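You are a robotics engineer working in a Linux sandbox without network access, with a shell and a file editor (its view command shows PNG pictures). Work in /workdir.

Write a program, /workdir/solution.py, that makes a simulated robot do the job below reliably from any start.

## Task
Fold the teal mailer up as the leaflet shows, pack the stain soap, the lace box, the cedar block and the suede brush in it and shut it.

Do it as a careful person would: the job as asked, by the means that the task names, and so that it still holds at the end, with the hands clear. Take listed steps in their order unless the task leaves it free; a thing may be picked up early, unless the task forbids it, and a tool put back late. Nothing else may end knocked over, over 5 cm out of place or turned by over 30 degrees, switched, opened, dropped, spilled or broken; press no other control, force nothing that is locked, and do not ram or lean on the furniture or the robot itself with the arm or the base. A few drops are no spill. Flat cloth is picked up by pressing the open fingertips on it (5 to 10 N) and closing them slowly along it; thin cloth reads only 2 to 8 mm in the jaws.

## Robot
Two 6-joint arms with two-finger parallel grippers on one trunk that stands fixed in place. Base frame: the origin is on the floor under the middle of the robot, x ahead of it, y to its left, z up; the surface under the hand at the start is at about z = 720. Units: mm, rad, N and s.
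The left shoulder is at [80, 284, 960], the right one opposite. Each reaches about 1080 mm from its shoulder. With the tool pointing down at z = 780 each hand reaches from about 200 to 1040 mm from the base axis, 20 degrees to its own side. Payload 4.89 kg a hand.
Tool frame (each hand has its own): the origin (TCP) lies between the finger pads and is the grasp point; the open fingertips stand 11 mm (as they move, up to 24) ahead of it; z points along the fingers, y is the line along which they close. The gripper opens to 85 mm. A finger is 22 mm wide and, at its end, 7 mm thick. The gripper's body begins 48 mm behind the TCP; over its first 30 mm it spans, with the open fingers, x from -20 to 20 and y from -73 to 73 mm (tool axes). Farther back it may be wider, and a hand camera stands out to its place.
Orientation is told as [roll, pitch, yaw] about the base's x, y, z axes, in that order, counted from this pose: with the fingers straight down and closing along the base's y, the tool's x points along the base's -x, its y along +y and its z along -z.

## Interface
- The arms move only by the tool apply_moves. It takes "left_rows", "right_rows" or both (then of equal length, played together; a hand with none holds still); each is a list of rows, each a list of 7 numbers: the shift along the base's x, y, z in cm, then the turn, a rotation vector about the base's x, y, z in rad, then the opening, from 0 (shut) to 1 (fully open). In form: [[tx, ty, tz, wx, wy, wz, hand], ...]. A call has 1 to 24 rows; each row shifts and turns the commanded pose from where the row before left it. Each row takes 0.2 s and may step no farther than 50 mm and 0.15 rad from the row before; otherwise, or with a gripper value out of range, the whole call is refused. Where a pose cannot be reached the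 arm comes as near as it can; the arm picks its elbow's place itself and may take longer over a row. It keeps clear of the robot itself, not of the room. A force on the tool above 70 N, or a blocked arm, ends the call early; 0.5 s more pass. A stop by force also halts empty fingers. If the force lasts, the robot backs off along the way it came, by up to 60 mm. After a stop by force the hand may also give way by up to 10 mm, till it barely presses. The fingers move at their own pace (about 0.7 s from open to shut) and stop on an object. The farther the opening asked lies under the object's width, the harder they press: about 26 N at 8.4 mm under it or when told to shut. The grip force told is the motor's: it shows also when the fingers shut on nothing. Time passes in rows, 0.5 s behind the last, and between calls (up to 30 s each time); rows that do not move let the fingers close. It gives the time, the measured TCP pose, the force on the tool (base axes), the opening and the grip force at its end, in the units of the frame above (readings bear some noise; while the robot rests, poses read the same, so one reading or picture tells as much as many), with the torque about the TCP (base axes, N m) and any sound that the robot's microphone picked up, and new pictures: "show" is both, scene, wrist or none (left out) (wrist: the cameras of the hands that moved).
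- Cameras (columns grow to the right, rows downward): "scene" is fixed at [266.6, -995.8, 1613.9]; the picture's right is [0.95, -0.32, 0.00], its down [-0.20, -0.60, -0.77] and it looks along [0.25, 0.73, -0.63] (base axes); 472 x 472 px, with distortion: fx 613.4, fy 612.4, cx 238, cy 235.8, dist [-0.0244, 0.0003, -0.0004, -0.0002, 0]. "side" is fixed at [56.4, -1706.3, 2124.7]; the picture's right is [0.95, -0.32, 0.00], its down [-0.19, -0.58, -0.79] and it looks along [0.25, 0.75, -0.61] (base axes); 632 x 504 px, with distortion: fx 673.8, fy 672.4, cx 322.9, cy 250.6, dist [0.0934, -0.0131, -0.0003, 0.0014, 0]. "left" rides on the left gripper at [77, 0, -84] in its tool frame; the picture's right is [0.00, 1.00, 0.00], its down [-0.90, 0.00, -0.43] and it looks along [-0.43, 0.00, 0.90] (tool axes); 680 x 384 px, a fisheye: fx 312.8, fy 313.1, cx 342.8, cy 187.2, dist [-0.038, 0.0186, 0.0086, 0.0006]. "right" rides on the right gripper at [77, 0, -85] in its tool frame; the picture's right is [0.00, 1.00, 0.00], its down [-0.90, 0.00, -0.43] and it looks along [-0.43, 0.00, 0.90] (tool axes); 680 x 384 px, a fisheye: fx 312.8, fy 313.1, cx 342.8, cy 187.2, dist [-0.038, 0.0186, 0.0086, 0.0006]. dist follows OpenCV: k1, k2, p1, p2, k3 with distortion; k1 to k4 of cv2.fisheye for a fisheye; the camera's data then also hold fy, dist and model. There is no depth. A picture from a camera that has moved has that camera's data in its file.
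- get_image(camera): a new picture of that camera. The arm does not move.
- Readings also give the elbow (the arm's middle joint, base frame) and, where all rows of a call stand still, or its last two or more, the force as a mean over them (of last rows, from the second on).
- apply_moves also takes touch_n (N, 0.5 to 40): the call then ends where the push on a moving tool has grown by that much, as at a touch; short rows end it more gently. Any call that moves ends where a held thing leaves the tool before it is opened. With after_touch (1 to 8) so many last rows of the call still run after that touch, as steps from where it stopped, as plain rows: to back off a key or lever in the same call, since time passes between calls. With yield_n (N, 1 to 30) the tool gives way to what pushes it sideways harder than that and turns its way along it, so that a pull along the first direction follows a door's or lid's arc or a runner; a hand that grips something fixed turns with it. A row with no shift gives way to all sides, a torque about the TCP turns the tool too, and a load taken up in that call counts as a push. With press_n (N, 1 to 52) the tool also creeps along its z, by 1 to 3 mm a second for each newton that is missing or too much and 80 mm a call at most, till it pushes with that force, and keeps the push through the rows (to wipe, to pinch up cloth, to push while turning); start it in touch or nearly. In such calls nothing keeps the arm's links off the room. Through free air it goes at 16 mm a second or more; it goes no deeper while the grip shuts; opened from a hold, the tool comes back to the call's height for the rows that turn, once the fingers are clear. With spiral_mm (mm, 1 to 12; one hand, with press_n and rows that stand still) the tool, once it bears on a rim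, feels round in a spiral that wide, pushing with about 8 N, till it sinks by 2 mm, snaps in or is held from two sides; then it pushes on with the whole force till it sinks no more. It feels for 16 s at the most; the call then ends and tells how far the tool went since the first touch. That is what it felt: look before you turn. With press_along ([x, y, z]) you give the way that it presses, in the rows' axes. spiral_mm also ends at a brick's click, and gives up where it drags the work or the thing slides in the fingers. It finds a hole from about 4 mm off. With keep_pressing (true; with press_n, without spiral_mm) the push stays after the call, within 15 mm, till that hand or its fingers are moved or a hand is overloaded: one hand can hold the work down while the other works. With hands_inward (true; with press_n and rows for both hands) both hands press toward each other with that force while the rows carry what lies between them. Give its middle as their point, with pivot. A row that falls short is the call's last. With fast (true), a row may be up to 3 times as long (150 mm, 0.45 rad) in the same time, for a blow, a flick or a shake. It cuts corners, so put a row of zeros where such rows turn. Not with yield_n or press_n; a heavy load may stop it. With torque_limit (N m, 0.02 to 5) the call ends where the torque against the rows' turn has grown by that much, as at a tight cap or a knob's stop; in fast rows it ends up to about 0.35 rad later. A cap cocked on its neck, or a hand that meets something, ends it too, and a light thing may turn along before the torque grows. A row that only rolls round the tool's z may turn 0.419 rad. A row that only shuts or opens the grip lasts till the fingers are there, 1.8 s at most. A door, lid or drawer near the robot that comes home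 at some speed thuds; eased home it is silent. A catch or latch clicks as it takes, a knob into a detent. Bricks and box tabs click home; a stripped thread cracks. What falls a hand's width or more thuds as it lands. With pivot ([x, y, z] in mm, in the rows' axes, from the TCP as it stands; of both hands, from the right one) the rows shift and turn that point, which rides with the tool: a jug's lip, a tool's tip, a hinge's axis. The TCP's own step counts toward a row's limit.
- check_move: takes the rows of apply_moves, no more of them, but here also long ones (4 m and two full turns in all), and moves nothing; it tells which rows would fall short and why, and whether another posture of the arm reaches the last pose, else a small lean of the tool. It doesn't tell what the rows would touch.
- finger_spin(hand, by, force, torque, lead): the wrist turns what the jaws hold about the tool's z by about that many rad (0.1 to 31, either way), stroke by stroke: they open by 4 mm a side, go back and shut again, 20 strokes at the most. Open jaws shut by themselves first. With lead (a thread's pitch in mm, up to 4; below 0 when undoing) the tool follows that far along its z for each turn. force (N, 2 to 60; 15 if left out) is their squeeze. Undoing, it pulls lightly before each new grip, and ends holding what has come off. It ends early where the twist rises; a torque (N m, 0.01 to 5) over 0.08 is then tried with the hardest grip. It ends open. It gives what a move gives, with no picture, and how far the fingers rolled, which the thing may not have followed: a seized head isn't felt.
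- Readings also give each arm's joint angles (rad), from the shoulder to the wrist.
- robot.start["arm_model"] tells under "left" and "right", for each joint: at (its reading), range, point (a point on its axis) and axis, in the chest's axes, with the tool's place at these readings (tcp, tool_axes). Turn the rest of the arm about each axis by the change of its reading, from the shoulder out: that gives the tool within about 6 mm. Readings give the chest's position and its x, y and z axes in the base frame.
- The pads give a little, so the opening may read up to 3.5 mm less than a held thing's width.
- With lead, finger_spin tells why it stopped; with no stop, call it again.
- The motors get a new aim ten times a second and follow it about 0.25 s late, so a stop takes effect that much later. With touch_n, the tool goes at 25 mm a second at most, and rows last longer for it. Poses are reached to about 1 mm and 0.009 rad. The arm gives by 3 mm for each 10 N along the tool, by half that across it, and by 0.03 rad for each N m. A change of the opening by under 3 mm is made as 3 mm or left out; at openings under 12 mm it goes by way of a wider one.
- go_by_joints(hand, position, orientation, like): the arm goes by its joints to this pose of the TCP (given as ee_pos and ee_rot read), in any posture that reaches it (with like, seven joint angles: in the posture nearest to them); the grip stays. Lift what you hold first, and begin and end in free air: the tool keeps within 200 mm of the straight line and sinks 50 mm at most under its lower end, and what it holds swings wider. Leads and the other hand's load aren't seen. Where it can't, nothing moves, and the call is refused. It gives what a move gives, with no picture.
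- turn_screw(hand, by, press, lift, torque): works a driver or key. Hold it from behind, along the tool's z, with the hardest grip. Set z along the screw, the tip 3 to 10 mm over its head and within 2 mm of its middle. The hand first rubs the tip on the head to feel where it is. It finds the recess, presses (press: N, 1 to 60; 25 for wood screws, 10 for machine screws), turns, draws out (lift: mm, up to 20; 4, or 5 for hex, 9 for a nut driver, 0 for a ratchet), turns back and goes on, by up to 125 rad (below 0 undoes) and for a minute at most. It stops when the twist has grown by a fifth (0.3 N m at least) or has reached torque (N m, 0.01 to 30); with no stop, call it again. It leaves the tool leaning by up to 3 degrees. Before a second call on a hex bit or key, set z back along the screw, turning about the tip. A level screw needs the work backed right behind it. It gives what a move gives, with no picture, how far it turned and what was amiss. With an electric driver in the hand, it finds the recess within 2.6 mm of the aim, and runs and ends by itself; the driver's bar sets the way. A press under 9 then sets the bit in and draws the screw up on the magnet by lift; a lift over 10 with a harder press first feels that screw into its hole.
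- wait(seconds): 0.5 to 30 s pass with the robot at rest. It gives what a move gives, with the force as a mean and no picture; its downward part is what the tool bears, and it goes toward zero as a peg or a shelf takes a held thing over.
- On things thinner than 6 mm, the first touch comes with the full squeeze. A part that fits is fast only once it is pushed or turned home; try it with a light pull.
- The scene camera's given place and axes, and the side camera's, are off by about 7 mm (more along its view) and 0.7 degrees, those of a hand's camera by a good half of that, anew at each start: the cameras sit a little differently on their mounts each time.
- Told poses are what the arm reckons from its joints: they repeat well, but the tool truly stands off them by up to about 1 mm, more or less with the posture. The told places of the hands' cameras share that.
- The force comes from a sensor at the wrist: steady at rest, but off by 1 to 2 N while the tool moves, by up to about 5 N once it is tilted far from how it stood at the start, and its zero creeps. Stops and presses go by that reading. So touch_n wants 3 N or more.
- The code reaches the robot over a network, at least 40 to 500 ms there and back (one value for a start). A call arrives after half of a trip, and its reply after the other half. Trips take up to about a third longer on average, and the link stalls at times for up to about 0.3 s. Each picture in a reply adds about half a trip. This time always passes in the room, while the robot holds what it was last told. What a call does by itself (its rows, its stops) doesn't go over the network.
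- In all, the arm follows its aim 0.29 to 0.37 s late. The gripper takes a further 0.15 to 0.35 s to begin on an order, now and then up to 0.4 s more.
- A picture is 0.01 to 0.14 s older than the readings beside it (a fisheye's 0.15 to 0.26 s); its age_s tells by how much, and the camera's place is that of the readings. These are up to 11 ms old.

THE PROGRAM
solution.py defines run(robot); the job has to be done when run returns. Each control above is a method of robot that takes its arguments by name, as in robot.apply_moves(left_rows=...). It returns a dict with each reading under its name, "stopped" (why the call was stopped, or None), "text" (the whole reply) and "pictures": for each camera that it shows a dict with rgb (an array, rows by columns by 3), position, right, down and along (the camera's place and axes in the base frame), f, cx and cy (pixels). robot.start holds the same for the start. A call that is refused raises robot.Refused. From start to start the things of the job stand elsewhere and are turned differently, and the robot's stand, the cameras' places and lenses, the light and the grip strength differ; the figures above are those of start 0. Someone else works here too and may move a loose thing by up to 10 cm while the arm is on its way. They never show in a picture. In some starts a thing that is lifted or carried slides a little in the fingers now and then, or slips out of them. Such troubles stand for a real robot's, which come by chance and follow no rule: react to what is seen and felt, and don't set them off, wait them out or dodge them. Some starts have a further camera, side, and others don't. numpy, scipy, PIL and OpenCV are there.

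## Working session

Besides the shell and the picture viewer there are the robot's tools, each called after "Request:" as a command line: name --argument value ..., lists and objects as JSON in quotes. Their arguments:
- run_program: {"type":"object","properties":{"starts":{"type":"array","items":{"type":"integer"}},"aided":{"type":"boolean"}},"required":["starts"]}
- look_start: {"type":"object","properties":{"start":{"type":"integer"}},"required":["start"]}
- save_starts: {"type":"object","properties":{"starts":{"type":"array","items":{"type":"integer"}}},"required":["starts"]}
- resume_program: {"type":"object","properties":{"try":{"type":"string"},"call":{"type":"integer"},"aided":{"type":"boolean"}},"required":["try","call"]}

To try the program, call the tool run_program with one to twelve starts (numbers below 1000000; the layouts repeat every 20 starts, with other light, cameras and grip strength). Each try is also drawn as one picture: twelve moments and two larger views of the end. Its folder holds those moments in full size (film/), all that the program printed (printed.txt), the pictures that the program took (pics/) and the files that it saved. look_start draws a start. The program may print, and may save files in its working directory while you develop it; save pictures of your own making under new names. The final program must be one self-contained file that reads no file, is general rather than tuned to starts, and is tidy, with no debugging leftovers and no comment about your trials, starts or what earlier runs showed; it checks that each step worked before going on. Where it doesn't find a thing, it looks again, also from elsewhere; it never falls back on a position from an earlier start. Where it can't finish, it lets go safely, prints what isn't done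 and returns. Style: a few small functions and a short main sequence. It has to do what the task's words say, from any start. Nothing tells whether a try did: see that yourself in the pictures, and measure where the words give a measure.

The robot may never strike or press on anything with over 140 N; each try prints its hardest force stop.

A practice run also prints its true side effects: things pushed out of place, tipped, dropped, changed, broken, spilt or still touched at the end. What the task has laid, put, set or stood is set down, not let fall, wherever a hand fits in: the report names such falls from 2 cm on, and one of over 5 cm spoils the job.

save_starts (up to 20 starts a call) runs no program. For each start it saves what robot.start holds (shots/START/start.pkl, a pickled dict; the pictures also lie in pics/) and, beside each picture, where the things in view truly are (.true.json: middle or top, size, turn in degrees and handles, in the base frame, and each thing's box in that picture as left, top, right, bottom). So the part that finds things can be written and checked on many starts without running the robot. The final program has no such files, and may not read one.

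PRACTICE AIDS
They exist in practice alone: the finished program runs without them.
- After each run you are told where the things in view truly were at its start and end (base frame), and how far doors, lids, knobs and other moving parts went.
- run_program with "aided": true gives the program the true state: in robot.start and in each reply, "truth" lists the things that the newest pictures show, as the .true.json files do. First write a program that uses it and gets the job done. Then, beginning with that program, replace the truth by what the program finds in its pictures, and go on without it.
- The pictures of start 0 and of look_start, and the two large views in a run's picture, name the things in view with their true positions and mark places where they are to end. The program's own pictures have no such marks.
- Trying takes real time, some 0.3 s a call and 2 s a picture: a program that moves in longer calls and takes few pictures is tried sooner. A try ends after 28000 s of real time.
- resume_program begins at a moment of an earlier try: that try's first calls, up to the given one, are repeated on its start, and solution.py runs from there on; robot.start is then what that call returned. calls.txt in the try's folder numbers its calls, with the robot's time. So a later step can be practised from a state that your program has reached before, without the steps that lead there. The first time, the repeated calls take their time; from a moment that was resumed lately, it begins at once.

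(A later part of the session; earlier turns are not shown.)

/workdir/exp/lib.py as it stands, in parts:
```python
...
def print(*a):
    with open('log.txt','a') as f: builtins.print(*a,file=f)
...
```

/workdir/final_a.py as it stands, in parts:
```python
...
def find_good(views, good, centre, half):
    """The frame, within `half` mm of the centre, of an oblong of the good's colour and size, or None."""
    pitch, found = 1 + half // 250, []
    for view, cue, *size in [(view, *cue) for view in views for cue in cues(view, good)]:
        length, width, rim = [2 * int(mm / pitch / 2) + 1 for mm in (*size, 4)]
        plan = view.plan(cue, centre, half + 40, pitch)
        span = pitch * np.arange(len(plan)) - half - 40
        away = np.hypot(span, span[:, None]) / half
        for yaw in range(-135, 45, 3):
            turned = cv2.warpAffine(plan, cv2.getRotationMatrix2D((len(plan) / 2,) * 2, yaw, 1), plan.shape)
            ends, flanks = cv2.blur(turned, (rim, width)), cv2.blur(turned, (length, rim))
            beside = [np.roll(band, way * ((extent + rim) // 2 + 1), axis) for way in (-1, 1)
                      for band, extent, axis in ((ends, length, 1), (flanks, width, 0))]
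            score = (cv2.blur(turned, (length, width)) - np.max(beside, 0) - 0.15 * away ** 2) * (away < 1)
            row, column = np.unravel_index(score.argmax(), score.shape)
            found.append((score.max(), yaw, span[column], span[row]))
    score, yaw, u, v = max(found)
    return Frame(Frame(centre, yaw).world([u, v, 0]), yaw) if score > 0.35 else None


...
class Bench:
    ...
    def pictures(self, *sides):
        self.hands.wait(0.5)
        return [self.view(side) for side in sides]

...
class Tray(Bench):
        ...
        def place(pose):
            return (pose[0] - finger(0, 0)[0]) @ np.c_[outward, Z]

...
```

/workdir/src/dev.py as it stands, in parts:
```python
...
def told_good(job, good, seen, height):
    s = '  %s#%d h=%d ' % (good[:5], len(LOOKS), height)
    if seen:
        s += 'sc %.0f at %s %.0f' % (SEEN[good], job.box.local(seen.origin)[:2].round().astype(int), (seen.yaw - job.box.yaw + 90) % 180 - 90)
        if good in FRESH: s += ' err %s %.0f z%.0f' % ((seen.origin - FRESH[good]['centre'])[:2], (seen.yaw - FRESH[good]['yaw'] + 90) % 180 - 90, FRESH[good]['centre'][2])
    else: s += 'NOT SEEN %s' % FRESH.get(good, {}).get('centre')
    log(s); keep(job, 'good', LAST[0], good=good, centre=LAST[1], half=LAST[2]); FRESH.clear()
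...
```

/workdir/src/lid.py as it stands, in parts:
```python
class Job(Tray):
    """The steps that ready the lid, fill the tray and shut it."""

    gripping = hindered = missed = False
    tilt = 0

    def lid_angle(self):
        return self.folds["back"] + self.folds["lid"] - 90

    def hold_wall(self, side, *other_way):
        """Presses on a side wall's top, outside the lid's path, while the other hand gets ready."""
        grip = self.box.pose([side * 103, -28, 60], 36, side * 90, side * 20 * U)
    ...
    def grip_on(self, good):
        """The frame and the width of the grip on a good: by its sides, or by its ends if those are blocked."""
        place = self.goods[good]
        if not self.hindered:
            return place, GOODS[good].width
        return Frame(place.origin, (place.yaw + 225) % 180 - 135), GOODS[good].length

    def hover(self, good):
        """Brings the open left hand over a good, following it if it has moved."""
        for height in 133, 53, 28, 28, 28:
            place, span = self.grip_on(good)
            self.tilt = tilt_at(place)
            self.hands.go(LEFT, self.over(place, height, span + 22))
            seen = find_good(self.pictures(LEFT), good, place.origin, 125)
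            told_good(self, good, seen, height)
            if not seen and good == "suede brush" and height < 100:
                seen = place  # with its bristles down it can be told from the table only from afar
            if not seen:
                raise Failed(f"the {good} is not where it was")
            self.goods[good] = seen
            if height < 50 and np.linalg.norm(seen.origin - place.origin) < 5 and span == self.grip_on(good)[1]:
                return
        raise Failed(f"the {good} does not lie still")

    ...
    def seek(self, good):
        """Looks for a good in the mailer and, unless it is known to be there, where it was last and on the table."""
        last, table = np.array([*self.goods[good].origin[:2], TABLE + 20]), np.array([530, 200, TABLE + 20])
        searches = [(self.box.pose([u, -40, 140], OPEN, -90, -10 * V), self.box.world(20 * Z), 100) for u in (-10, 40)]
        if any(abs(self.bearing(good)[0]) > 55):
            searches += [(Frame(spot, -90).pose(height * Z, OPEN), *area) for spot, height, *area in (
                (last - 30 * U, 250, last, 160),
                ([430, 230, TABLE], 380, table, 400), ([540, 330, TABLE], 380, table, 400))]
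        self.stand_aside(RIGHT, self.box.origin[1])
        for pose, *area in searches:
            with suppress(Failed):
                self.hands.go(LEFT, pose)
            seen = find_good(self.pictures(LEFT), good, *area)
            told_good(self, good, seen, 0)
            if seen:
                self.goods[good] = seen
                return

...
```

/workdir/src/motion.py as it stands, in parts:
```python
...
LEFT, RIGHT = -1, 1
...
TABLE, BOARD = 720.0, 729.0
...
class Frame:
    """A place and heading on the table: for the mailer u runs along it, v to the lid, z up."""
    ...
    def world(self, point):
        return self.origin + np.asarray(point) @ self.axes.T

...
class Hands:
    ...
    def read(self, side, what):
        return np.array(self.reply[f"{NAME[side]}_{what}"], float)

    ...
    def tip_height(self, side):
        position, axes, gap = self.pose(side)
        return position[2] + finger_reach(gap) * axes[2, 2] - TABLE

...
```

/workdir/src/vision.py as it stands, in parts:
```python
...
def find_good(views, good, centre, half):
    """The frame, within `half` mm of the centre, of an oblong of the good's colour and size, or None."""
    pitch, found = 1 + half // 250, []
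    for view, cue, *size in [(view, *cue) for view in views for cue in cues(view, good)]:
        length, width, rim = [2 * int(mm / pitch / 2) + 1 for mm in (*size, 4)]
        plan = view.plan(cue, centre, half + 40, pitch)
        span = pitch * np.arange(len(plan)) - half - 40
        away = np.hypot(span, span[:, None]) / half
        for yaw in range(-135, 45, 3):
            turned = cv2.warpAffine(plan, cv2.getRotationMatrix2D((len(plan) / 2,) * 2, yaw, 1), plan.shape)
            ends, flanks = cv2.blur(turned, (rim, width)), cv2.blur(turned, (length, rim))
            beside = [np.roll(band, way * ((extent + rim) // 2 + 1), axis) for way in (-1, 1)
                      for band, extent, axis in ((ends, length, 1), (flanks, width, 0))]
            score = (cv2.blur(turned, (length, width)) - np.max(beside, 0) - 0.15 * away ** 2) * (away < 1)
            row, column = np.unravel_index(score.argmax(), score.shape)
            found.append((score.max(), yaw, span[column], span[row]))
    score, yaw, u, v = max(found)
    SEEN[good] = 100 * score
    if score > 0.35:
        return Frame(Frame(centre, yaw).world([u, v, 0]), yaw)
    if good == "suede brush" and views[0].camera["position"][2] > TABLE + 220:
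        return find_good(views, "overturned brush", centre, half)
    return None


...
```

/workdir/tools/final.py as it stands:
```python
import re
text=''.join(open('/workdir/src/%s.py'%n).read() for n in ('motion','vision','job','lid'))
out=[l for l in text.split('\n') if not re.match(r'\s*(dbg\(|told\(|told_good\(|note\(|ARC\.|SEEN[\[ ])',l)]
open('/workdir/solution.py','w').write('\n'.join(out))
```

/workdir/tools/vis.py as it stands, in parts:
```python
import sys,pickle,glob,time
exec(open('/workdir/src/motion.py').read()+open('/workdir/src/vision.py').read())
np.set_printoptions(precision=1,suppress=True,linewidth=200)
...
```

Request:
resume_program --try "061_start138" --call 543 --aided true

```text
start 138: the program ran to its end; ended at 1296 s after 141 calls; force stops 0; side effects: none; picture: runs/064_start138/film.png
truly, at the start (base frame, mm): teal mailer middle [341.0, -113.0, 721.0], turned -116.0 degrees; stain soap middle [384.0, 308.0, 738.0], turned -60.0 degrees; teal mailer inside top [345.0, -115.0, 723.0], turned -116.0 degrees; lace box middle [446.0, 349.0, 737.0], turned -66.0 degrees; cedar block middle [516.0, 376.0, 737.0], turned -60.0 degrees; suede brush middle [578.0, 416.0, 737.0], turned -66.0 degrees; goods board middle [481.0, 362.0, 724.0], turned -63.0 degrees; teal mailer left back ear middle [476.0, -43.0, 721.0], turned to 0.0 degrees (shut 90.0, open 0.0); teal mailer left lid wing middle [552.0, -96.0, 721.0], turned to 0.0 degrees (shut 90.0, open 0.0); leaflet middle [789.0, -66.0, 853.0], turned -90.0 degrees; teal mailer left inner wall middle [427.0, 59.0, 721.0], turned to 0.0 degrees (shut 90.0, open 0.0); teal mailer left wall top middle [412.0, 30.0, 721.0], turned to 0.0 degrees (shut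 90.0, open 0.0); teal mailer left outer wall middle [398.0, 1.0, 721.0], turned to 0.0 degrees (shut 90.0, open 0.0); teal mailer lid middle [502.0, -193.0, 721.0], turned to 0.0 degrees (shut 90.0, open 0.0); teal mailer back wall middle [423.0, -153.0, 721.0], turned to -0.0 degrees (shut 90.0, open 0.0); teal mailer left front ear middle [316.0, 36.0, 721.0], turned to -0.0 degrees (shut 90.0, open 0.0)
truly, at the end (base frame, mm): teal mailer middle [486.0, -82.0, 721.0], turned -89.0 degrees; teal mailer inside top [490.0, -82.0, 723.0], turned -89.0 degrees; cedar block middle [460.0, -46.0, 731.0], turned 91.0 degrees; suede brush middle [516.0, -39.0, 736.0], turned 88.0 degrees; teal mailer lid middle [486.0, -82.0, 777.0], turned to 91.0 degrees (shut 90.0, open 0.0); teal mailer front wall middle [424.0, -84.0, 750.0], turned to 89.2 degrees (shut 90.0, open 0.0); teal mailer tuck flap middle [427.0, -83.0, 749.0], turned to 88.6 degrees (shut 90.0, open 0.0); teal mailer right wall top middle [488.0, -178.0, 780.0], turned to 88.8 degrees (shut 90.0, open 0.0); teal mailer left wall top middle [484.0, 13.0, 780.0], turned to 88.7 degrees (shut 90.0, open 0.0); teal mailer right lid wing middle [487.0, -167.0, 756.0], turned to 96.3 degrees (shut 90.0, open 0.0); teal mailer left lid wing middle [484.0, 3.0, 756.0], turned to 93.5 degrees (shut 90.0, open 0.0); teal mailer right front ear middle [453.0, -178.0, 750.0], turned to 89.5 degrees (shut 90.0, open 0.0); teal mailer left front ear middle [450.0, 12.0, 750.0], turned to 89.5 degrees (shut 90.0, open 0.0); teal mailer right inner wall middle [488.0, -174.0, 751.0], turned to 90.5 degrees (shut 90.0, open 0.0); teal mailer left inner wall middle [484.0, 9.0, 751.0], turned to 90.6 degrees (shut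 90.0, open 0.0); teal mailer back wall middle [547.0, -81.0, 751.0], turned to 91.3 degrees (shut 90.0, open 0.0)
truly, parts that move: teal mailer left back ear turns from 90 (shut) to 0 (open) degrees: 0 at the start, -5 to 153.8 on the way, 89.5 at the end; teal mailer left lid wing turns from 90 (shut) to 0 (open) degrees: 0 at the start, 0 to 166 on the way, 93.5 at the end; teal mailer left inner wall turns from 90 (shut) to 0 (open) degrees: 0 at the start, 0 to 127.5 on the way, 90.6 at the end; teal mailer left wall top turns from 90 (shut) to 0 (open) degrees: 0 at the start, -0.4 to 90.9 on the way, 88.7 at the end; teal mailer left outer wall turns from 90 (shut) to 0 (open) degrees: 0 at the start, 0 to 90.4 on the way, 89.5 at the end; teal mailer lid turns from 90 (shut) to 0 (open) degrees: 0 at the start, -37 to 91 on the way, 91 at the end; teal mailer back wall turns from 90 (shut) to 0 (open) degrees: -0 at the start, -0 to 137.9 on the way, 91.3 at the end; teal mailer left front ear turns from 90 (shut) to 0 (open) degrees: -0 at the start, -0 to 162.2 on the way, 89.5 at the end
done
```

```bash
cd /workdir && G='suede|cedar|wiped|on top|shoved|FAILED|surface|lifted|down|feel|slid' W=130 ./lg 062 137 | grep -v 'NOT SEEN' | head -60; for n in motion vision job lid; do cp src/$n.py src/${n}_v11.py; done; python3 tools/final.py; python3 -m py_compile solution.py; wc -l solution.py; awk 'length>120' solution.py; grep -nE 'dbg|told|SEEN\b|ARC|note\(|Dropper|open\(|truth' solution.py; python3 -m pyflakes solution.py 2>&1 | head
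```

```text
== 062_start137
 suede#2 h=0 sc 48 at [-128 -52] -7 err [9 10.1] 29 z761
 wiped t=1109 |l [-165 -32 49] F[0 0 0] g20 |r [103 -26 58] F[1 -3 36] g38 
 wiped t=1121 |l [-15 -33 53] F[0 0 0] g20 |r [103 -26 58] F[1 -2 36] g38 
 suede#6 h=0 sc 18 at [-168 -47] 2 err [1.1 -0.3] 1 z728
 on top t=1158 |l [-169 -47 19] F[0 1 0] g0 |r [102 -26 58] F[1 -1 35] g38 
 shoved t=1162 |l [-228 -81 18] F[3 2 7] g0 |r [102 -26 58] F[1 -1 35] g38 
 suede#10 h=0 sc 17 at [-219 -75] 2 err [2.8 -1 ] 0 z728
 suede#11 h=133 sc 3 at [-220 -77] 2 err [0.8 0.1] 0 z728
 suede#13 h=28 sc 41 at [-173 -21] 26 err [52.5 -50.8] 24 z728
 surface 719.8 tilt 0 span 30 t=1207 |l [-173 -21 0] F[0 0 1] g52 |r [344 -152 260] F[1 2 1] g85 
 lifted 0.0N t=1210 |l [-173 -21 26] F[0 0 0] g25 |r [344 -152 260] F[0 2 2] g85 
 FAILED the suede brush stayed behind t=1210 |l [-173 -21 26] F[0 0 0] g25 |r [344 -152 260] F[0 2 2] g85 
 suede#18 h=0 sc 12 at [-219 -75] 2 err [3 -1.1] 0 z728
 on top t=1248 |l [-219 -75 19] F[0 0 0] g0 |r [103 -27 58] F[1 -3 36] g38 
 shoved t=1251 |l [-228 -109 18] F[0 4 5] g0 |r [103 -27 58] F[1 -3 36] g38 
 suede#22 h=0 sc 5 at [-226 -106] 2
 suede#23 h=133 sc 5 at [-226 -108] -1
 suede#25 h=28 sc 39 at [-178 -55] 26
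 suede#26 h=28 sc 43 at [-162 12] 53
 surface 720.1 tilt 0 span 30 t=1297 |l [-162 11 0] F[0 0 1] g52 |r [344 -147 260] F[1 1 0] g85 
 lifted 0.1N t=1300 |l [-162 11 27] F[0 0 0] g25 |r [344 -147 260] F[1 1 0] g85 
 FAILED the suede brush stayed behind t=1300 |l [-162 11 27] F[0 0 0] g25 |r [344 -147 260] F[1 1 0] g85 
 suede#31 h=0 sc 6 at [-224 -105] 2
 on top t=1339 |l [-224 -106 19] F[0 1 0] g0 |r [102 -27 58] F[3 -2 35] g37 
 shoved t=1342 |l [-228 -140 18] F[1 3 5] g0 |r [102 -27 58] F[3 -1 35] g37 
 suede#35 h=0 sc 11 at [-229 -136] -1 err [2.6 -0.8] -2 z728
 suede#36 h=133 sc 6 at [-229 -138] -1 err [0.7 -0.6] -2 z728
 surface 720.0 tilt 0 span 30 t=1382 |l [-227 -136 0] F[0 0 1] g52 |r [344 -146 260] F[0 1 1] g85 
 lifted 20.2N t=1385 |l [-229 -138 27] F[1 0 0] g30 |r [344 -146 260] F[0 1 1] g85 
 slid 0.0 t=1388 |l [-175 -41 42] F[0 0 0] g30 |r [344 -146 260] F[1 2 0] g85 
 down t=1399 |l [-40 30 9] F[0 0 1] g30 |r [344 -146 260] F[1 1 1] g85 
 suede#39 h=0 sc 94 at [-39 28] -1 err [-1.9 -1.3] 0 z731
 cedar#42 h=0 sc 91 at [-32 -31] 5 err [0.2 -3.1] 3 z740
 suede#43 h=0 sc 94 at [-39 28] -1 err [-1.9 -1.3] 0 z731
 feel 56.8 t=1467 |l [0 -43 57] F[0 0 2] g0 |r [184 -53 260] F[1 2 0] g85 
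done
1149 solution.py
28:WELL_SEEN = 80  # edge points a picture that agree with the model of the mailer
378:    if max(fit[2] for fit in fits) < 1.5 * WELL_SEEN:
511:            if fit > WELL_SEEN and all(self.goods.values()):
527:            if fit > WELL_SEEN:
881:                seen = place  # with its bristles down it can be told from the table only from afar
936:        if fit > WELL_SEEN and np.linalg.norm(box.origin - self.box.origin) > 12:
python3.13: No module named pyflakes
```

```bash
cd /workdir && python3 - <<'E'
p='src/vision.py'; s=open(p).read()
old='''    if score > 0.35:
        return Frame(Frame(centre, yaw).world([u, v, 0]), yaw)
    if good == "suede brush" and views[0].camera["position"][2] > TABLE + 220:
        return find_good(views, "overturned brush", centre, half)
    return None
'''
new='''    return Frame(Frame(centre, yaw).world([u, v, 0]), yaw) if score > 0.35 else None
'''
assert old in s; open(p,'w').write(s.replace(old,new))
p='src/lid.py'; s=open(p).read()
def rep(old,new):
    global s
    assert s.count(old)==1,old; s=s.replace(old,new)
rep("gripping = hindered = missed = False","gripping = hindered = missed = overturned = False")
rep('''    def hover(self, good):
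''','''    def find(self, good, *area):
        """Looks for a good. A brush with its bristles down can be told from the table only from afar."""
        views = self.pictures(LEFT)
        seen = find_good(views, good, *area)
        self.overturned = not seen and good == "suede brush" and self.hands.tip_height(LEFT) > 110
        return find_good(views, "overturned brush", *area) if self.overturned else seen

    def hover(self, good):
''')
rep('''            seen = find_good(self.pictures(LEFT), good, place.origin, 125)
''','''            seen = self.find(good, place.origin, 125)
''')
rep('''            if not seen and good == "suede brush" and height < 100:
                seen = place  # with its bristles down it can be told from the table only from afar
''','')
rep('''            if height < 50 and np.linalg.norm(seen.origin - place.origin) < 5 and span == self.grip_on(good)[1]:
                return
''','''            still = np.linalg.norm(seen.origin - place.origin) < 5 and span == self.grip_on(good)[1]
            if still and (height < 50 or self.overturned):
                return
''')
rep('''            seen = find_good(self.pictures(LEFT), good, *area)
            told_good(self, good, seen, 0)
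''','''            seen = self.find(good, *area)
            told_good(self, good, seen, 0)
''')
open(p,'w').write(s)
E
./mk r3
```

```text
(no output)
```

Request:
resume_program --try "061_start137" --call 649 --aided true

```text
start 137: the program ran to its end; ended at 1291 s after 139 calls; force stops 0; side effects: none; picture: runs/065_start137/film.png
truly, at the start (base frame, mm): teal mailer middle [501.0, -99.0, 721.0], turned -118.0 degrees; stain soap middle [448.0, 331.0, 738.0], turned -100.0 degrees; teal mailer inside top [504.0, -101.0, 723.0], turned -118.0 degrees; lace box middle [521.0, 322.0, 737.0], turned -106.0 degrees; cedar block middle [592.0, 298.0, 737.0], turned -100.0 degrees; suede brush middle [666.0, 289.0, 737.0], turned -106.0 degrees; teal mailer left outer wall middle [562.0, 13.0, 721.0], turned to 0.0 degrees (shut 90.0, open 0.0); teal mailer left back ear middle [638.0, -34.0, 721.0], turned to 0.0 degrees (shut 90.0, open 0.0); teal mailer left wall top middle [577.0, 42.0, 721.0], turned to 0.0 degrees (shut 90.0, open 0.0); teal mailer back wall middle [581.0, -142.0, 721.0], turned to -0.0 degrees (shut 90.0, open 0.0); teal mailer left inner wall middle [592.0, 70.0, 721.0], turned to 0.0 degrees (shut 90.0, open 0.0); teal mailer left front ear middle [481.0, 51.0, 721.0], turned to -0.0 degrees (shut 90.0, open 0.0); teal mailer front wall middle [422.0, -56.0, 721.0], turned to 0.0 degrees (shut 90.0, open 0.0); teal mailer left lid wing middle [712.0, -90.0, 721.0], turned to 0.0 degrees (shut 90.0, open 0.0); teal mailer lid middle [659.0, -184.0, 721.0], turned to -0.0 degrees (shut 90.0, open 0.0); teal mailer right outer wall middle [440.0, -211.0, 721.0], turned to 0.0 degrees (shut 90.0, open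 0.0)
truly, at the end (base frame, mm): teal mailer middle [560.0, -84.0, 721.0], turned -94.0 degrees; stain soap middle [585.0, -125.0, 732.0], turned -94.0 degrees; teal mailer inside top [564.0, -84.0, 723.0], turned -94.0 degrees; lace box middle [532.0, -118.0, 731.0], turned 91.0 degrees; cedar block middle [532.0, -47.0, 740.0], turned 90.0 degrees; suede brush middle [595.0, -47.0, 731.0], turned 85.0 degrees; teal mailer lid middle [560.0, -84.0, 777.0], turned to 91.0 degrees (shut 90.0, open 0.0); teal mailer front wall middle [498.0, -79.0, 750.0], turned to 89.2 degrees (shut 90.0, open 0.0); teal mailer tuck flap middle [501.0, -79.0, 749.0], turned to 88.6 degrees (shut 90.0, open 0.0); teal mailer right wall top middle [553.0, -179.0, 780.0], turned to 90.3 degrees (shut 90.0, open 0.0); teal mailer left wall top middle [567.0, 11.0, 779.0], turned to 92.2 degrees (shut 90.0, open 0.0); teal mailer right lid wing middle [554.0, -169.0, 756.0], turned to 94.1 degrees (shut 90.0, open 0.0); teal mailer left lid wing middle [566.0, 1.0, 756.0], turned to 94.6 degrees (shut 90.0, open 0.0); teal mailer right inner wall middle [553.0, -175.0, 751.0], turned to 89.0 degrees (shut 90.0, open 0.0); teal mailer left inner wall middle [567.0, 7.0, 751.0], turned to 87.0 degrees (shut 90.0, open 0.0); teal mailer back wall middle [621.0, -88.0, 751.0], turned to 91.2 degrees (shut 90.0, open 0.0)
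truly, parts that move: teal mailer left outer wall turns from 90 (shut) to 0 (open) degrees: 0 at the start, 0 to 89.5 on the way, 89.5 at the end; teal mailer left back ear turns from 90 (shut) to 0 (open) degrees: 0 at the start, 0 to 0 on the way, 0 at the end; teal mailer left wall top turns from 90 (shut) to 0 (open) degrees: 0 at the start, 0 to 92.3 on the way, 92.2 at the end; teal mailer back wall turns from 90 (shut) to 0 (open) degrees: -0 at the start, -0 to 91.3 on the way, 91.2 at the end; teal mailer left inner wall turns from 90 (shut) to 0 (open) degrees: 0 at the start, 0 to 87 on the way, 87 at the end; teal mailer left front ear turns from 90 (shut) to 0 (open) degrees: -0 at the start, -0 to 89.5 on the way, 89.5 at the end; teal mailer front wall turns from 90 (shut) to 0 (open) degrees: 0 at the start, 0 to 89.6 on the way, 89.2 at the end; teal mailer left lid wing turns from 90 (shut) to 0 (open) degrees: 0 at the start, 0 to 94.6 on the way, 94.6 at the end
done
```

```bash
cd /workdir && G='suede|cedar|wiped|on top|shoved|FAILED|surface|lifted|down|feel|slid' W=130 ./lg 065 137 | grep -v 'NOT SEEN' | head -40
```

```text
== 065_start137
 suede#2 h=0 sc 47 at [-128 -54] -4 err [7.4 9.9] 32 z761
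 wiped t=1109 |l [-165 -32 48] F[1 0 0] g20 |r [103 -26 59] F[2 -3 35] g38 
 wiped t=1121 |l [-15 -33 53] F[0 0 0] g20 |r [103 -26 59] F[2 -2 35] g38 
 suede#6 h=0 sc 17 at [-171 -47] 2 err [1.7 -0.6] 1 z728
 on top t=1158 |l [-171 -48 19] F[0 1 0] g0 |r [103 -27 58] F[2 -1 38] g38 
 shoved t=1162 |l [-227 -84 18] F[2 2 7] g0 |r [102 -27 58] F[2 -2 39] g38 
 suede#10 h=0 sc 15 at [-220 -76] 2 err [2.3 -1.2] 1 z728
 suede#11 h=133 sc 6 at [-221 -77] 2 err [1.3 -0.2] 1 z728
 surface 720.0 tilt 0 span 30 t=1199 |l [-221 -77 0] F[0 0 0] g52 |r [343 -153 260] F[1 1 0] g85 
 lifted 19.6N t=1203 |l [-221 -77 27] F[0 0 0] g30 |r [343 -153 260] F[1 1 0] g85 
 slid 0.0 t=1205 |l [-175 -40 42] F[0 0 0] g30 |r [343 -153 260] F[1 1 0] g85 
 down t=1217 |l [-41 31 10] F[0 0 1] g30 |r [343 -153 260] F[0 2 1] g85 
 suede#12 h=0 sc 93 at [-39 29] -1 err [-2 -0.4] -1 z731
 cedar#15 h=0 sc 93 at [-32 -32] 5 err [-0.1 -3.2] 0 z740
 suede#16 h=0 sc 93 at [-39 29] -1 err [-2 -0.4] -1 z731
 feel 56.7 t=1289 |l [-1 -43 57] F[0 0 2] g0 |r [182 -56 260] F[2 1 0] g85 
done
```

```bash
cd /workdir && for n in motion vision job lid; do cp src/$n.py src/${n}_v11.py; done; python3 tools/final.py; python3 -m py_compile solution.py; wc -l solution.py; awk 'length>120' solution.py; grep -nE 'dbg|told|\bSEEN\b|ARC|note\(|Dropper|open\(|truth' solution.py; cp solution.py final_b.py; md5sum solution.py; python3 - <<'E'
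import ast,re
s=open('/workdir/solution.py').read(); t=ast.parse(s)
names=[n.name for n in ast.walk(t) if isinstance(n,(ast.FunctionDef,ast.ClassDef))]+[x.id for n in t.body if isinstance(n,ast.Assign) for x in ast.walk(n.targets[0]) if isinstance(x,ast.Name)]
print('used once only:',[n for n in names if len(re.findall(r'\b%s\b'%n,s))<2])
print('longest',sorted([(n.end_lineno-n.lineno+1,n.name) for n in ast.walk(t) if isinstance(n,ast.FunctionDef)])[-6:])
E
```

```text
1151 solution.py
870:        """Looks for a good. A brush with its bristles down can be told from the table only from afar."""
2b0b2f35bf1e956806d5016ce5916916  solution.py
used once only: ['run']
longest [(25, 'pack'), (25, 'refine'), (27, 'deliver'), (29, 'shut_lid'), (34, 'peel'), (42, 'side_wall')]
```

Request:
run_program --starts '[301,303,305,306,308,310,311,313,314,316,317,319]'

```text
start 301: the program ran to its end; ended at 605 s after 296 calls; force stops 9, the hardest at 74 N; side effects: none; picture: runs/066_start301/film.png
truly, at the start (base frame, mm): teal mailer middle [377.0, -123.0, 721.0], turned -70.0 degrees; stain soap middle [516.0, 216.0, 738.0], turned 37.0 degrees; teal mailer inside top [381.0, -122.0, 723.0], turned -70.0 degrees; lace box middle [468.0, 272.0, 737.0], turned 31.0 degrees; cedar block middle [432.0, 338.0, 737.0], turned 37.0 degrees; suede brush middle [384.0, 394.0, 737.0], turned 31.0 degrees; teal mailer lid middle [546.0, -61.0, 721.0], turned to -0.0 degrees (shut 90.0, open 0.0); teal mailer right lid wing middle [585.0, -162.0, 721.0], turned to 0.0 degrees (shut 90.0, open 0.0); teal mailer back wall middle [463.0, -92.0, 721.0], turned to -0.0 degrees (shut 90.0, open 0.0); teal mailer right back ear middle [504.0, -207.0,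 721.0], turned to 0.0 degrees (shut 90.0, open 0.0); goods board middle [450.0, 305.0, 724.0], turned 34.0 degrees; teal mailer tuck flap middle [626.0, -32.0, 721.0], turned to -0.0 degrees (shut 90.0, open 0.0); leaflet middle [809.0, -153.0, 853.0], turned -92.0 degrees; teal mailer left lid wing middle [510.0, 41.0, 721.0], turned to 0.0 degrees (shut 90.0, open 0.0); teal mailer right outer wall middle [422.0, -243.0, 721.0], turned to 0.0 degrees (shut 90.0, open 0.0); teal mailer left back ear middle [419.0, 22.0, 721.0], turned to 0.0 degrees (shut 90.0, open 0.0)
truly, at the end (base frame, mm): teal mailer middle [360.0, -213.0, 721.0], turned -77.0 degrees; stain soap middle [516.0, 216.0, 738.0], turned 37.0 degrees; teal mailer inside top [364.0, -213.0, 723.0], turned -77.0 degrees; lace box middle [468.0, 272.0, 737.0], turned 31.0 degrees; cedar block middle [432.0, 338.0, 737.0], turned 37.0 degrees; suede brush middle [384.0, 394.0, 737.0], turned 31.0 degrees; teal mailer left lid wing middle [411.0, -90.0, 840.0], turned to 1.0 degrees (shut 90.0, open 0.0); teal mailer tuck flap middle [434.0, -196.0, 922.0], turned to 22.3 degrees (shut 90.0, open 0.0); teal mailer right lid wing middle [461.0, -301.0, 840.0], turned to -1.5 degrees (shut 90.0, open 0.0); teal mailer left inner wall middle [335.0, -108.0, 783.0], turned to 70.8 degrees (shut 90.0, open 0.0); teal mailer left wall top middle [329.0, -82.0, 770.0], turned to 37.6 degrees (shut 90.0, open 0.0); teal mailer right front ear middle [339.0, -315.0, 756.0], turned to 91.2 degrees (shut 90.0, open 0.0); teal mailer lid middle [436.0, -196.0, 838.0], turned to 5.4 degrees (shut 90.0, open 0.0); teal mailer left back ear middle [377.0, -112.0, 754.0], turned to 89.1 degrees (shut 90.0, open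 0.0); teal mailer left outer wall middle [333.0, -100.0, 744.0], turned to 51.1 degrees (shut 90.0, open 0.0); teal mailer left front ear middle [295.0, -129.0, 756.0], turned to 85.7 degrees (shut 90.0, open 0.0)
truly, parts that move: teal mailer lid turns from 90 (shut) to 0 (open) degrees: -0 at the start, -0 to 20.6 on the way, 5.4 at the end; teal mailer right lid wing turns from 90 (shut) to 0 (open) degrees: 0 at the start, -1.5 to 1.1 on the way, -1.5 at the end; teal mailer back wall turns from 90 (shut) to 0 (open) degrees: -0 at the start, -0 to 138.4 on the way, 79.3 at the end; teal mailer right back ear turns from 90 (shut) to 0 (open) degrees: 0 at the start, -5.9 to 157 on the way, 85.9 at the end; teal mailer tuck flap turns from 90 (shut) to 0 (open) degrees: -0 at the start, -0 to 49.4 on the way, 22.3 at the end; teal mailer left lid wing turns from 90 (shut) to 0 (open) degrees: 0 at the start, 0 to 1.1 on the way, 1 at the end; teal mailer right outer wall turns from 90 (shut) to 0 (open) degrees: 0 at the start, -0.2 to 0.8 on the way, 0.5 at the end; teal mailer left back ear turns from 90 (shut) to 0 (open) degrees: 0 at the start, -5.9 to 156.1 on the way, 89.1 at the end
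side_wall: stopped in row 8 (left hand): the force on the tool passed its limit at 73 N (the readings are from after the stop); the commanded pose is now the measured one
side_wall: stopped in row 8 (left hand): the force on the tool passed its limit at 71 N (the readings are from after the stop); the commanded pose is now the measured one
side_wall: stopped in row 8 (left hand): the force on the tool passed its limit at 72 N (the readings are from after the stop); the commanded pose is now the measured one
side_wall: stopped in row 1 (left hand): the force on the tool passed its limit at 74 N (the readings are from after the stop); the commanded pose is now the measured one
side_wall: stopped in row 8 (left hand): the force on the tool passed its limit at 74 N (the readings are from after the stop); the commanded pose is now the measured one
side_wall: a place is out of reach
side_wall: a place is out of reach
Stopped: the step 'side wall' does not work. Not done: fold the tray, fold the lid's flaps, pack the stain soap, pack the lace box, pack the cedar block, pack the suede brush, shut the lid.

start 303: the program ran to its end; ended at 841 s after 472 calls; force stops 0; side effects: none; picture: runs/066_start303/film.png
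truly, at the start (base frame, mm): teal mailer middle [408.0, -33.0, 721.0], turned -117.0 degrees; stain soap middle [382.0, 301.0, 738.0], turned -2.0 degrees; teal mailer inside top [411.0, -35.0, 723.0], turned -117.0 degrees; lace box middle [381.0, 375.0, 737.0], turned -8.0 degrees; cedar block middle [396.0, 448.0, 737.0], turned -2.0 degrees; suede brush middle [395.0, 522.0, 737.0], turned -8.0 degrees; teal mailer left back ear middle [543.0, 34.0, 721.0], turned to 0.0 degrees (shut 90.0, open 0.0); teal mailer left wall top middle [481.0, 109.0, 721.0], turned to 0.0 degrees (shut 90.0, open 0.0); teal mailer left inner wall middle [496.0, 137.0, 721.0], turned to 0.0 degrees (shut 90.0, open 0.0); teal mailer left outer wall middle [467.0, 80.0, 721.0], turned to 0.0 degrees (shut 90.0, open 0.0); teal mailer left lid wing middle [618.0, -20.0, 721.0], turned to 0.0 degrees (shut 90.0, open 0.0); teal mailer left front ear middle [385.0, 116.0, 721.0], turned to -0.0 degrees (shut 90.0, open 0.0); teal mailer back wall middle [488.0, -75.0, 721.0], turned to -0.0 degrees (shut 90.0, open 0.0); leaflet middle [793.0, -45.0, 853.0], turned -91.0 degrees; goods board middle [388.0, 412.0, 724.0], turned -5.0 degrees; teal mailer lid middle [567.0, -116.0, 721.0], turned to 0.0 degrees (shut 90.0, open 0.0)
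truly, at the end (base frame, mm): teal mailer middle [480.0, -78.0, 721.0], turned -92.0 degrees; stain soap middle [510.0, -118.0, 732.0], turned -92.0 degrees; teal mailer inside top [484.0, -79.0, 723.0], turned -92.0 degrees; lace box middle [452.0, -114.0, 731.0], turned -93.0 degrees; cedar block middle [454.0, -40.0, 731.0], turned -92.0 degrees; teal mailer lid middle [480.0, -78.0, 777.0], turned to 91.0 degrees (shut 90.0, open 0.0); teal mailer front wall middle [418.0, -76.0, 750.0], turned to 89.2 degrees (shut 90.0, open 0.0); teal mailer tuck flap middle [421.0, -76.0, 749.0], turned to 88.6 degrees (shut 90.0, open 0.0); teal mailer right wall top middle [476.0, -174.0, 780.0], turned to 88.7 degrees (shut 90.0, open 0.0); teal mailer left wall top middle [483.0, 17.0, 779.0], turned to 90.8 degrees (shut 90.0, open 0.0); teal mailer right lid wing middle [476.0, -163.0, 756.0], turned to 95.6 degrees (shut 90.0, open 0.0); teal mailer left lid wing middle [483.0, 7.0, 756.0], turned to 95.4 degrees (shut 90.0, open 0.0); teal mailer right front ear middle [441.0, -172.0, 750.0], turned to 89.5 degrees (shut 90.0, open 0.0); teal mailer left front ear middle [449.0, 18.0, 750.0], turned to 89.5 degrees (shut 90.0, open 0.0); teal mailer right inner wall middle [476.0, -170.0, 751.0], turned to 90.6 degrees (shut 90.0, open 0.0); teal mailer left inner wall middle [483.0, 13.0, 751.0], turned to 88.5 degrees (shut 90.0, open 0.0)
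truly, parts that move: teal mailer left back ear turns from 90 (shut) to 0 (open) degrees: 0 at the start, -3.7 to 157.3 on the way, 89.5 at the end; teal mailer left wall top turns from 90 (shut) to 0 (open) degrees: 0 at the start, -0.4 to 92.1 on the way, 90.8 at the end; teal mailer left inner wall turns from 90 (shut) to 0 (open) degrees: 0 at the start, 0 to 127.5 on the way, 88.5 at the end; teal mailer left outer wall turns from 90 (shut) to 0 (open) degrees: 0 at the start, 0 to 90.4 on the way, 89.5 at the end; teal mailer left lid wing turns from 90 (shut) to 0 (open) degrees: 0 at the start, -0.7 to 168.4 on the way, 95.4 at the end; teal mailer left front ear turns from 90 (shut) to 0 (open) degrees: -0 at the start, -0.1 to 160.3 on the way, 89.5 at the end; teal mailer back wall turns from 90 (shut) to 0 (open) degrees: -0 at the start, -0 to 137 on the way, 91.3 at the end; teal mailer lid turns from 90 (shut) to 0 (open) degrees: 0 at the start, -34.7 to 91.1 on the way, 91 at the end
The mailer is folded, packed and shut.

start 305: the program ran to its end; ended at 881 s after 483 calls; force stops 2, the hardest at 70 N; side effects: none; picture: runs/066_start305/film.png
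truly, at the start (base frame, mm): teal mailer middle [391.0, -86.0, 721.0], turned -97.0 degrees; stain soap middle [704.0, 389.0, 738.0], turned 135.0 degrees; teal mailer inside top [395.0, -86.0, 723.0], turned -97.0 degrees; lace box middle [655.0, 334.0, 737.0], turned 129.0 degrees; cedar block middle [594.0, 290.0, 737.0], turned 135.0 degrees; suede brush middle [545.0, 235.0, 737.0], turned 129.0 degrees; teal mailer tuck flap middle [654.0, -117.0, 721.0], turned to -0.0 degrees (shut 90.0, open 0.0); leaflet middle [854.0, -108.0, 853.0], turned -98.0 degrees; teal mailer lid middle [570.0, -107.0, 721.0], turned to -0.0 degrees (shut 90.0, open 0.0); teal mailer left lid wing middle [584.0, 0.0, 721.0], turned to 0.0 degrees (shut 90.0, open 0.0); goods board middle [624.0, 312.0, 724.0], turned 132.0 degrees; teal mailer right lid wing middle [558.0, -215.0, 721.0], turned to 0.0 degrees (shut 90.0, open 0.0); teal mailer back wall middle [481.0, -97.0, 721.0], turned to -0.0 degrees (shut 90.0, open 0.0); teal mailer left back ear middle [494.0, 25.0, 721.0], turned to 0.0 degrees (shut 90.0, open 0.0); teal mailer right back ear middle [465.0, -218.0, 721.0], turned to 0.0 degrees (shut 90.0, open 0.0); teal mailer left outer wall middle [406.0, 41.0, 721.0], turned to 0.0 degrees (shut 90.0, open 0.0)
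truly, at the end (base frame, mm): teal mailer middle [519.0, -138.0, 721.0], turned -93.0 degrees; stain soap middle [549.0, -179.0, 732.0], turned 87.0 degrees; teal mailer inside top [523.0, -138.0, 723.0], turned -93.0 degrees; lace box middle [492.0, -173.0, 731.0], turned 89.0 degrees; cedar block middle [493.0, -99.0, 731.0], turned 87.0 degrees; suede brush middle [556.0, -105.0, 731.0], turned 87.0 degrees; teal mailer lid middle [519.0, -138.0, 777.0], turned to 91.0 degrees (shut 90.0, open 0.0); teal mailer front wall middle [457.0, -135.0, 750.0], turned to 89.1 degrees (shut 90.0, open 0.0); teal mailer tuck flap middle [460.0, -135.0, 749.0], turned to 88.6 degrees (shut 90.0, open 0.0); teal mailer right wall top middle [514.0, -233.0, 780.0], turned to 90.1 degrees (shut 90.0, open 0.0); teal mailer left wall top middle [523.0, -43.0, 779.0], turned to 90.7 degrees (shut 90.0, open 0.0); teal mailer right lid wing middle [514.0, -222.0, 756.0], turned to 96.5 degrees (shut 90.0, open 0.0); teal mailer left lid wing middle [523.0, -52.0, 756.0], turned to 94.5 degrees (shut 90.0, open 0.0); teal mailer right front ear middle [479.0, -231.0, 750.0], turned to 89.5 degrees (shut 90.0, open 0.0); teal mailer left front ear middle [489.0, -41.0, 750.0], turned to 89.5 degrees (shut 90.0, open 0.0); teal mailer right inner wall middle [514.0, -229.0, 751.0], turned to 89.2 degrees (shut 90.0, open 0.0)
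truly, parts that move: teal mailer tuck flap turns from 90 (shut) to 0 (open) degrees: -0 at the start, -0 to 113.2 on the way, 88.6 at the end; teal mailer lid turns from 90 (shut) to 0 (open) degrees: -0 at the start, -35.7 to 91.2 on the way, 91 at the end; teal mailer left lid wing turns from 90 (shut) to 0 (open) degrees: 0 at the start, -0.7 to 165.4 on the way, 94.5 at the end; teal mailer right lid wing turns from 90 (shut) to 0 (open) degrees: 0 at the start, 0 to 168.8 on the way, 96.5 at the end; teal mailer back wall turns from 90 (shut) to 0 (open) degrees: -0 at the start, -0 to 137.9 on the way, 91.3 at the end; teal mailer left back ear turns from 90 (shut) to 0 (open) degrees: 0 at the start, -5.1 to 159.4 on the way, 89.5 at the end; teal mailer right back ear turns from 90 (shut) to 0 (open) degrees: 0 at the start, -5.1 to 155.1 on the way, 89.6 at the end; teal mailer left outer wall turns from 90 (shut) to 0 (open) degrees: 0 at the start, 0 to 90.4 on the way, 89.5 at the end
front_wall: the panel slipped off the fingers
The mailer is folded, packed and shut.

start 306: the program ran to its end; ended at 887 s after 497 calls; force stops 0; side effects: none; picture: runs/066_start306/film.png
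truly, at the start (base frame, mm): teal mailer middle [641.0, -176.0, 721.0], turned -93.0 degrees; stain soap middle [678.0, 164.0, 738.0], turned 19.0 degrees; teal mailer inside top [645.0, -176.0, 723.0], turned -93.0 degrees; lace box middle [649.0, 233.0, 737.0], turned 13.0 degrees; cedar block middle [636.0, 306.0, 737.0], turned 19.0 degrees; suede brush middle [608.0, 375.0, 737.0], turned 13.0 degrees; teal mailer front wall middle [551.0, -172.0, 721.0], turned to 0.0 degrees (shut 90.0, open 0.0); goods board middle [643.0, 269.0, 724.0], turned 16.0 degrees; teal mailer left front ear middle [557.0, -50.0, 721.0], turned to -0.0 degrees (shut 90.0, open 0.0); teal mailer right front ear middle [546.0, -294.0, 721.0], turned to -0.0 degrees (shut 90.0, open 0.0); teal mailer left outer wall middle [647.0, -48.0, 721.0], turned to 0.0 degrees (shut 90.0, open 0.0); teal mailer right outer wall middle [635.0, -303.0, 721.0], turned to 0.0 degrees (shut 90.0, open 0.0); teal mailer back wall middle [731.0, -180.0, 721.0], turned to -0.0 degrees (shut 90.0, open 0.0); teal mailer left wall top middle [648.0, -16.0, 721.0], turned to 0.0 degrees (shut 90.0, open 0.0); teal mailer right wall top middle [634.0, -335.0, 721.0], turned to 0.0 degrees (shut 90.0, open 0.0); teal mailer left back ear middle [736.0, -58.0, 721.0], turned to 0.0 degrees (shut 90.0, open 0.0)
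truly, at the end (base frame, mm): teal mailer middle [544.0, -215.0, 721.0], turned -90.0 degrees; stain soap middle [570.0, -253.0, 732.0], turned -91.0 degrees; teal mailer inside top [548.0, -215.0, 723.0], turned -90.0 degrees; lace box middle [517.0, -252.0, 731.0], turned -90.0 degrees; teal mailer lid middle [545.0, -215.0, 777.0], turned to 91.0 degrees (shut 90.0, open 0.0); teal mailer front wall middle [483.0, -215.0, 750.0], turned to 89.2 degrees (shut 90.0, open 0.0); teal mailer tuck flap middle [486.0, -215.0, 749.0], turned to 88.6 degrees (shut 90.0, open 0.0); teal mailer right wall top middle [544.0, -310.0, 780.0], turned to 85.6 degrees (shut 90.0, open 0.0); teal mailer left wall top middle [545.0, -120.0, 780.0], turned to 89.9 degrees (shut 90.0, open 0.0); teal mailer left lid wing middle [545.0, -130.0, 756.0], turned to 96.5 degrees (shut 90.0, open 0.0); teal mailer right lid wing middle [544.0, -301.0, 756.0], turned to 93.0 degrees (shut 90.0, open 0.0); teal mailer right front ear middle [510.0, -310.0, 750.0], turned to 89.5 degrees (shut 90.0, open 0.0); teal mailer left front ear middle [510.0, -120.0, 750.0], turned to 89.5 degrees (shut 90.0, open 0.0); teal mailer right inner wall middle [544.0, -306.0, 752.0], turned to 93.7 degrees (shut 90.0, open 0.0); teal mailer left inner wall middle [545.0, -124.0, 751.0], turned to 89.4 degrees (shut 90.0, open 0.0); teal mailer back wall middle [605.0, -215.0, 751.0], turned to 91.2 degrees (shut 90.0, open 0.0)
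truly, parts that move: teal mailer front wall turns from 90 (shut) to 0 (open) degrees: 0 at the start, 0 to 134 on the way, 89.2 at the end; teal mailer left front ear turns from 90 (shut) to 0 (open) degrees: -0 at the start, -0.1 to 165.7 on the way, 89.5 at the end; teal mailer right front ear turns from 90 (shut) to 0 (open) degrees: -0 at the start, -0 to 163.7 on the way, 89.5 at the end; teal mailer left outer wall turns from 90 (shut) to 0 (open) degrees: 0 at the start, 0 to 90.4 on the way, 89.5 at the end; teal mailer right outer wall turns from 90 (shut) to 0 (open) degrees: 0 at the start, 0 to 90.6 on the way, 89.5 at the end; teal mailer back wall turns from 90 (shut) to 0 (open) degrees: -0 at the start, -0 to 138.2 on the way, 91.2 at the end; teal mailer left wall top turns from 90 (shut) to 0 (open) degrees: 0 at the start, -0.4 to 91.3 on the way, 89.9 at the end; teal mailer right wall top turns from 90 (shut) to 0 (open) degrees: 0 at the start, 0 to 87.1 on the way, 85.6 at the end
pack: the cedar block slipped out of the fingers
The mailer is folded, packed and shut.

start 308: the program ran to its end; ended at 879 s after 459 calls; force stops 0; side effects: none; picture: runs/066_start308/film.png
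truly, at the start (base frame, mm): teal mailer middle [457.0, -100.0, 721.0], turned -94.0 degrees; stain soap middle [612.0, 290.0, 738.0], turned 107.0 degrees; teal mailer inside top [461.0, -100.0, 723.0], turned -94.0 degrees; lace box middle [542.0, 265.0, 737.0], turned 101.0 degrees; cedar block middle [468.0, 255.0, 737.0], turned 107.0 degrees; suede brush middle [398.0, 230.0, 737.0], turned 101.0 degrees; teal mailer right lid wing middle [629.0, -221.0, 721.0], turned to 0.0 degrees (shut 90.0, open 0.0); teal mailer lid middle [636.0, -113.0, 721.0], turned to 0.0 degrees (shut 90.0, open 0.0); teal mailer right back ear middle [537.0, -228.0, 721.0], turned to 0.0 degrees (shut 90.0, open 0.0); teal mailer back wall middle [547.0, -106.0, 721.0], turned to -0.0 degrees (shut 90.0, open 0.0); teal mailer tuck flap middle [721.0, -119.0, 721.0], turned to -0.0 degrees (shut 90.0, open 0.0); teal mailer right outer wall middle [448.0, -227.0, 721.0], turned to 0.0 degrees (shut 90.0, open 0.0); teal mailer right wall top middle [445.0, -259.0, 721.0], turned to 0.0 degrees (shut 90.0, open 0.0); teal mailer left lid wing middle [645.0, -5.0, 721.0], turned to 0.0 degrees (shut 90.0, open 0.0); goods board middle [505.0, 260.0, 724.0], turned 104.0 degrees; teal mailer right inner wall middle [443.0, -291.0, 721.0], turned to 0.0 degrees (shut 90.0, open 0.0)
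truly, at the end (base frame, mm): teal mailer middle [556.0, -140.0, 721.0], turned -92.0 degrees; teal mailer inside top [560.0, -140.0, 723.0], turned -92.0 degrees; lace box middle [529.0, -175.0, 731.0], turned 91.0 degrees; cedar block middle [530.0, -101.0, 731.0], turned 88.0 degrees; suede brush middle [589.0, -102.0, 731.0], turned 88.0 degrees; teal mailer lid middle [556.0, -140.0, 777.0], turned to 91.0 degrees (shut 90.0, open 0.0); teal mailer front wall middle [494.0, -138.0, 750.0], turned to 89.2 degrees (shut 90.0, open 0.0); teal mailer tuck flap middle [497.0, -138.0, 749.0], turned to 88.6 degrees (shut 90.0, open 0.0); teal mailer left wall top middle [559.0, -44.0, 779.0], turned to 91.5 degrees (shut 90.0, open 0.0); teal mailer right wall top middle [553.0, -235.0, 780.0], turned to 89.5 degrees (shut 90.0, open 0.0); teal mailer left lid wing middle [558.0, -55.0, 756.0], turned to 95.6 degrees (shut 90.0, open 0.0); teal mailer right lid wing middle [553.0, -225.0, 756.0], turned to 94.8 degrees (shut 90.0, open 0.0); teal mailer left front ear middle [524.0, -43.0, 750.0], turned to 89.5 degrees (shut 90.0, open 0.0); teal mailer right front ear middle [519.0, -234.0, 750.0], turned to 89.5 degrees (shut 90.0, open 0.0); teal mailer left inner wall middle [559.0, -48.0, 751.0], turned to 87.8 degrees (shut 90.0, open 0.0); teal mailer right inner wall middle [553.0, -231.0, 751.0], turned to 89.8 degrees (shut 90.0, open 0.0)
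truly, parts that move: teal mailer right lid wing turns from 90 (shut) to 0 (open) degrees: 0 at the start, 0 to 167.3 on the way, 94.8 at the end; teal mailer lid turns from 90 (shut) to 0 (open) degrees: 0 at the start, -36.7 to 91.2 on the way, 91 at the end; teal mailer right back ear turns from 90 (shut) to 0 (open) degrees: 0 at the start, -3.2 to 158.8 on the way, 89.6 at the end; teal mailer back wall turns from 90 (shut) to 0 (open) degrees: -0 at the start, -0 to 136.6 on the way, 91.3 at the end; teal mailer tuck flap turns from 90 (shut) to 0 (open) degrees: -0 at the start, -0 to 113.9 on the way, 88.6 at the end; teal mailer right outer wall turns from 90 (shut) to 0 (open) degrees: 0 at the start, 0 to 90.5 on the way, 89.5 at the end; teal mailer right wall top turns from 90 (shut) to 0 (open) degrees: 0 at the start, 0 to 90.8 on the way, 89.5 at the end; teal mailer left lid wing turns from 90 (shut) to 0 (open) degrees: 0 at the start, -0.4 to 168.1 on the way, 95.6 at the end
The mailer is folded, packed and shut.

start 310: the program ran to its end; ended at 805 s after 461 calls; force stops 0; side effects: none; picture: runs/066_start310/film.png
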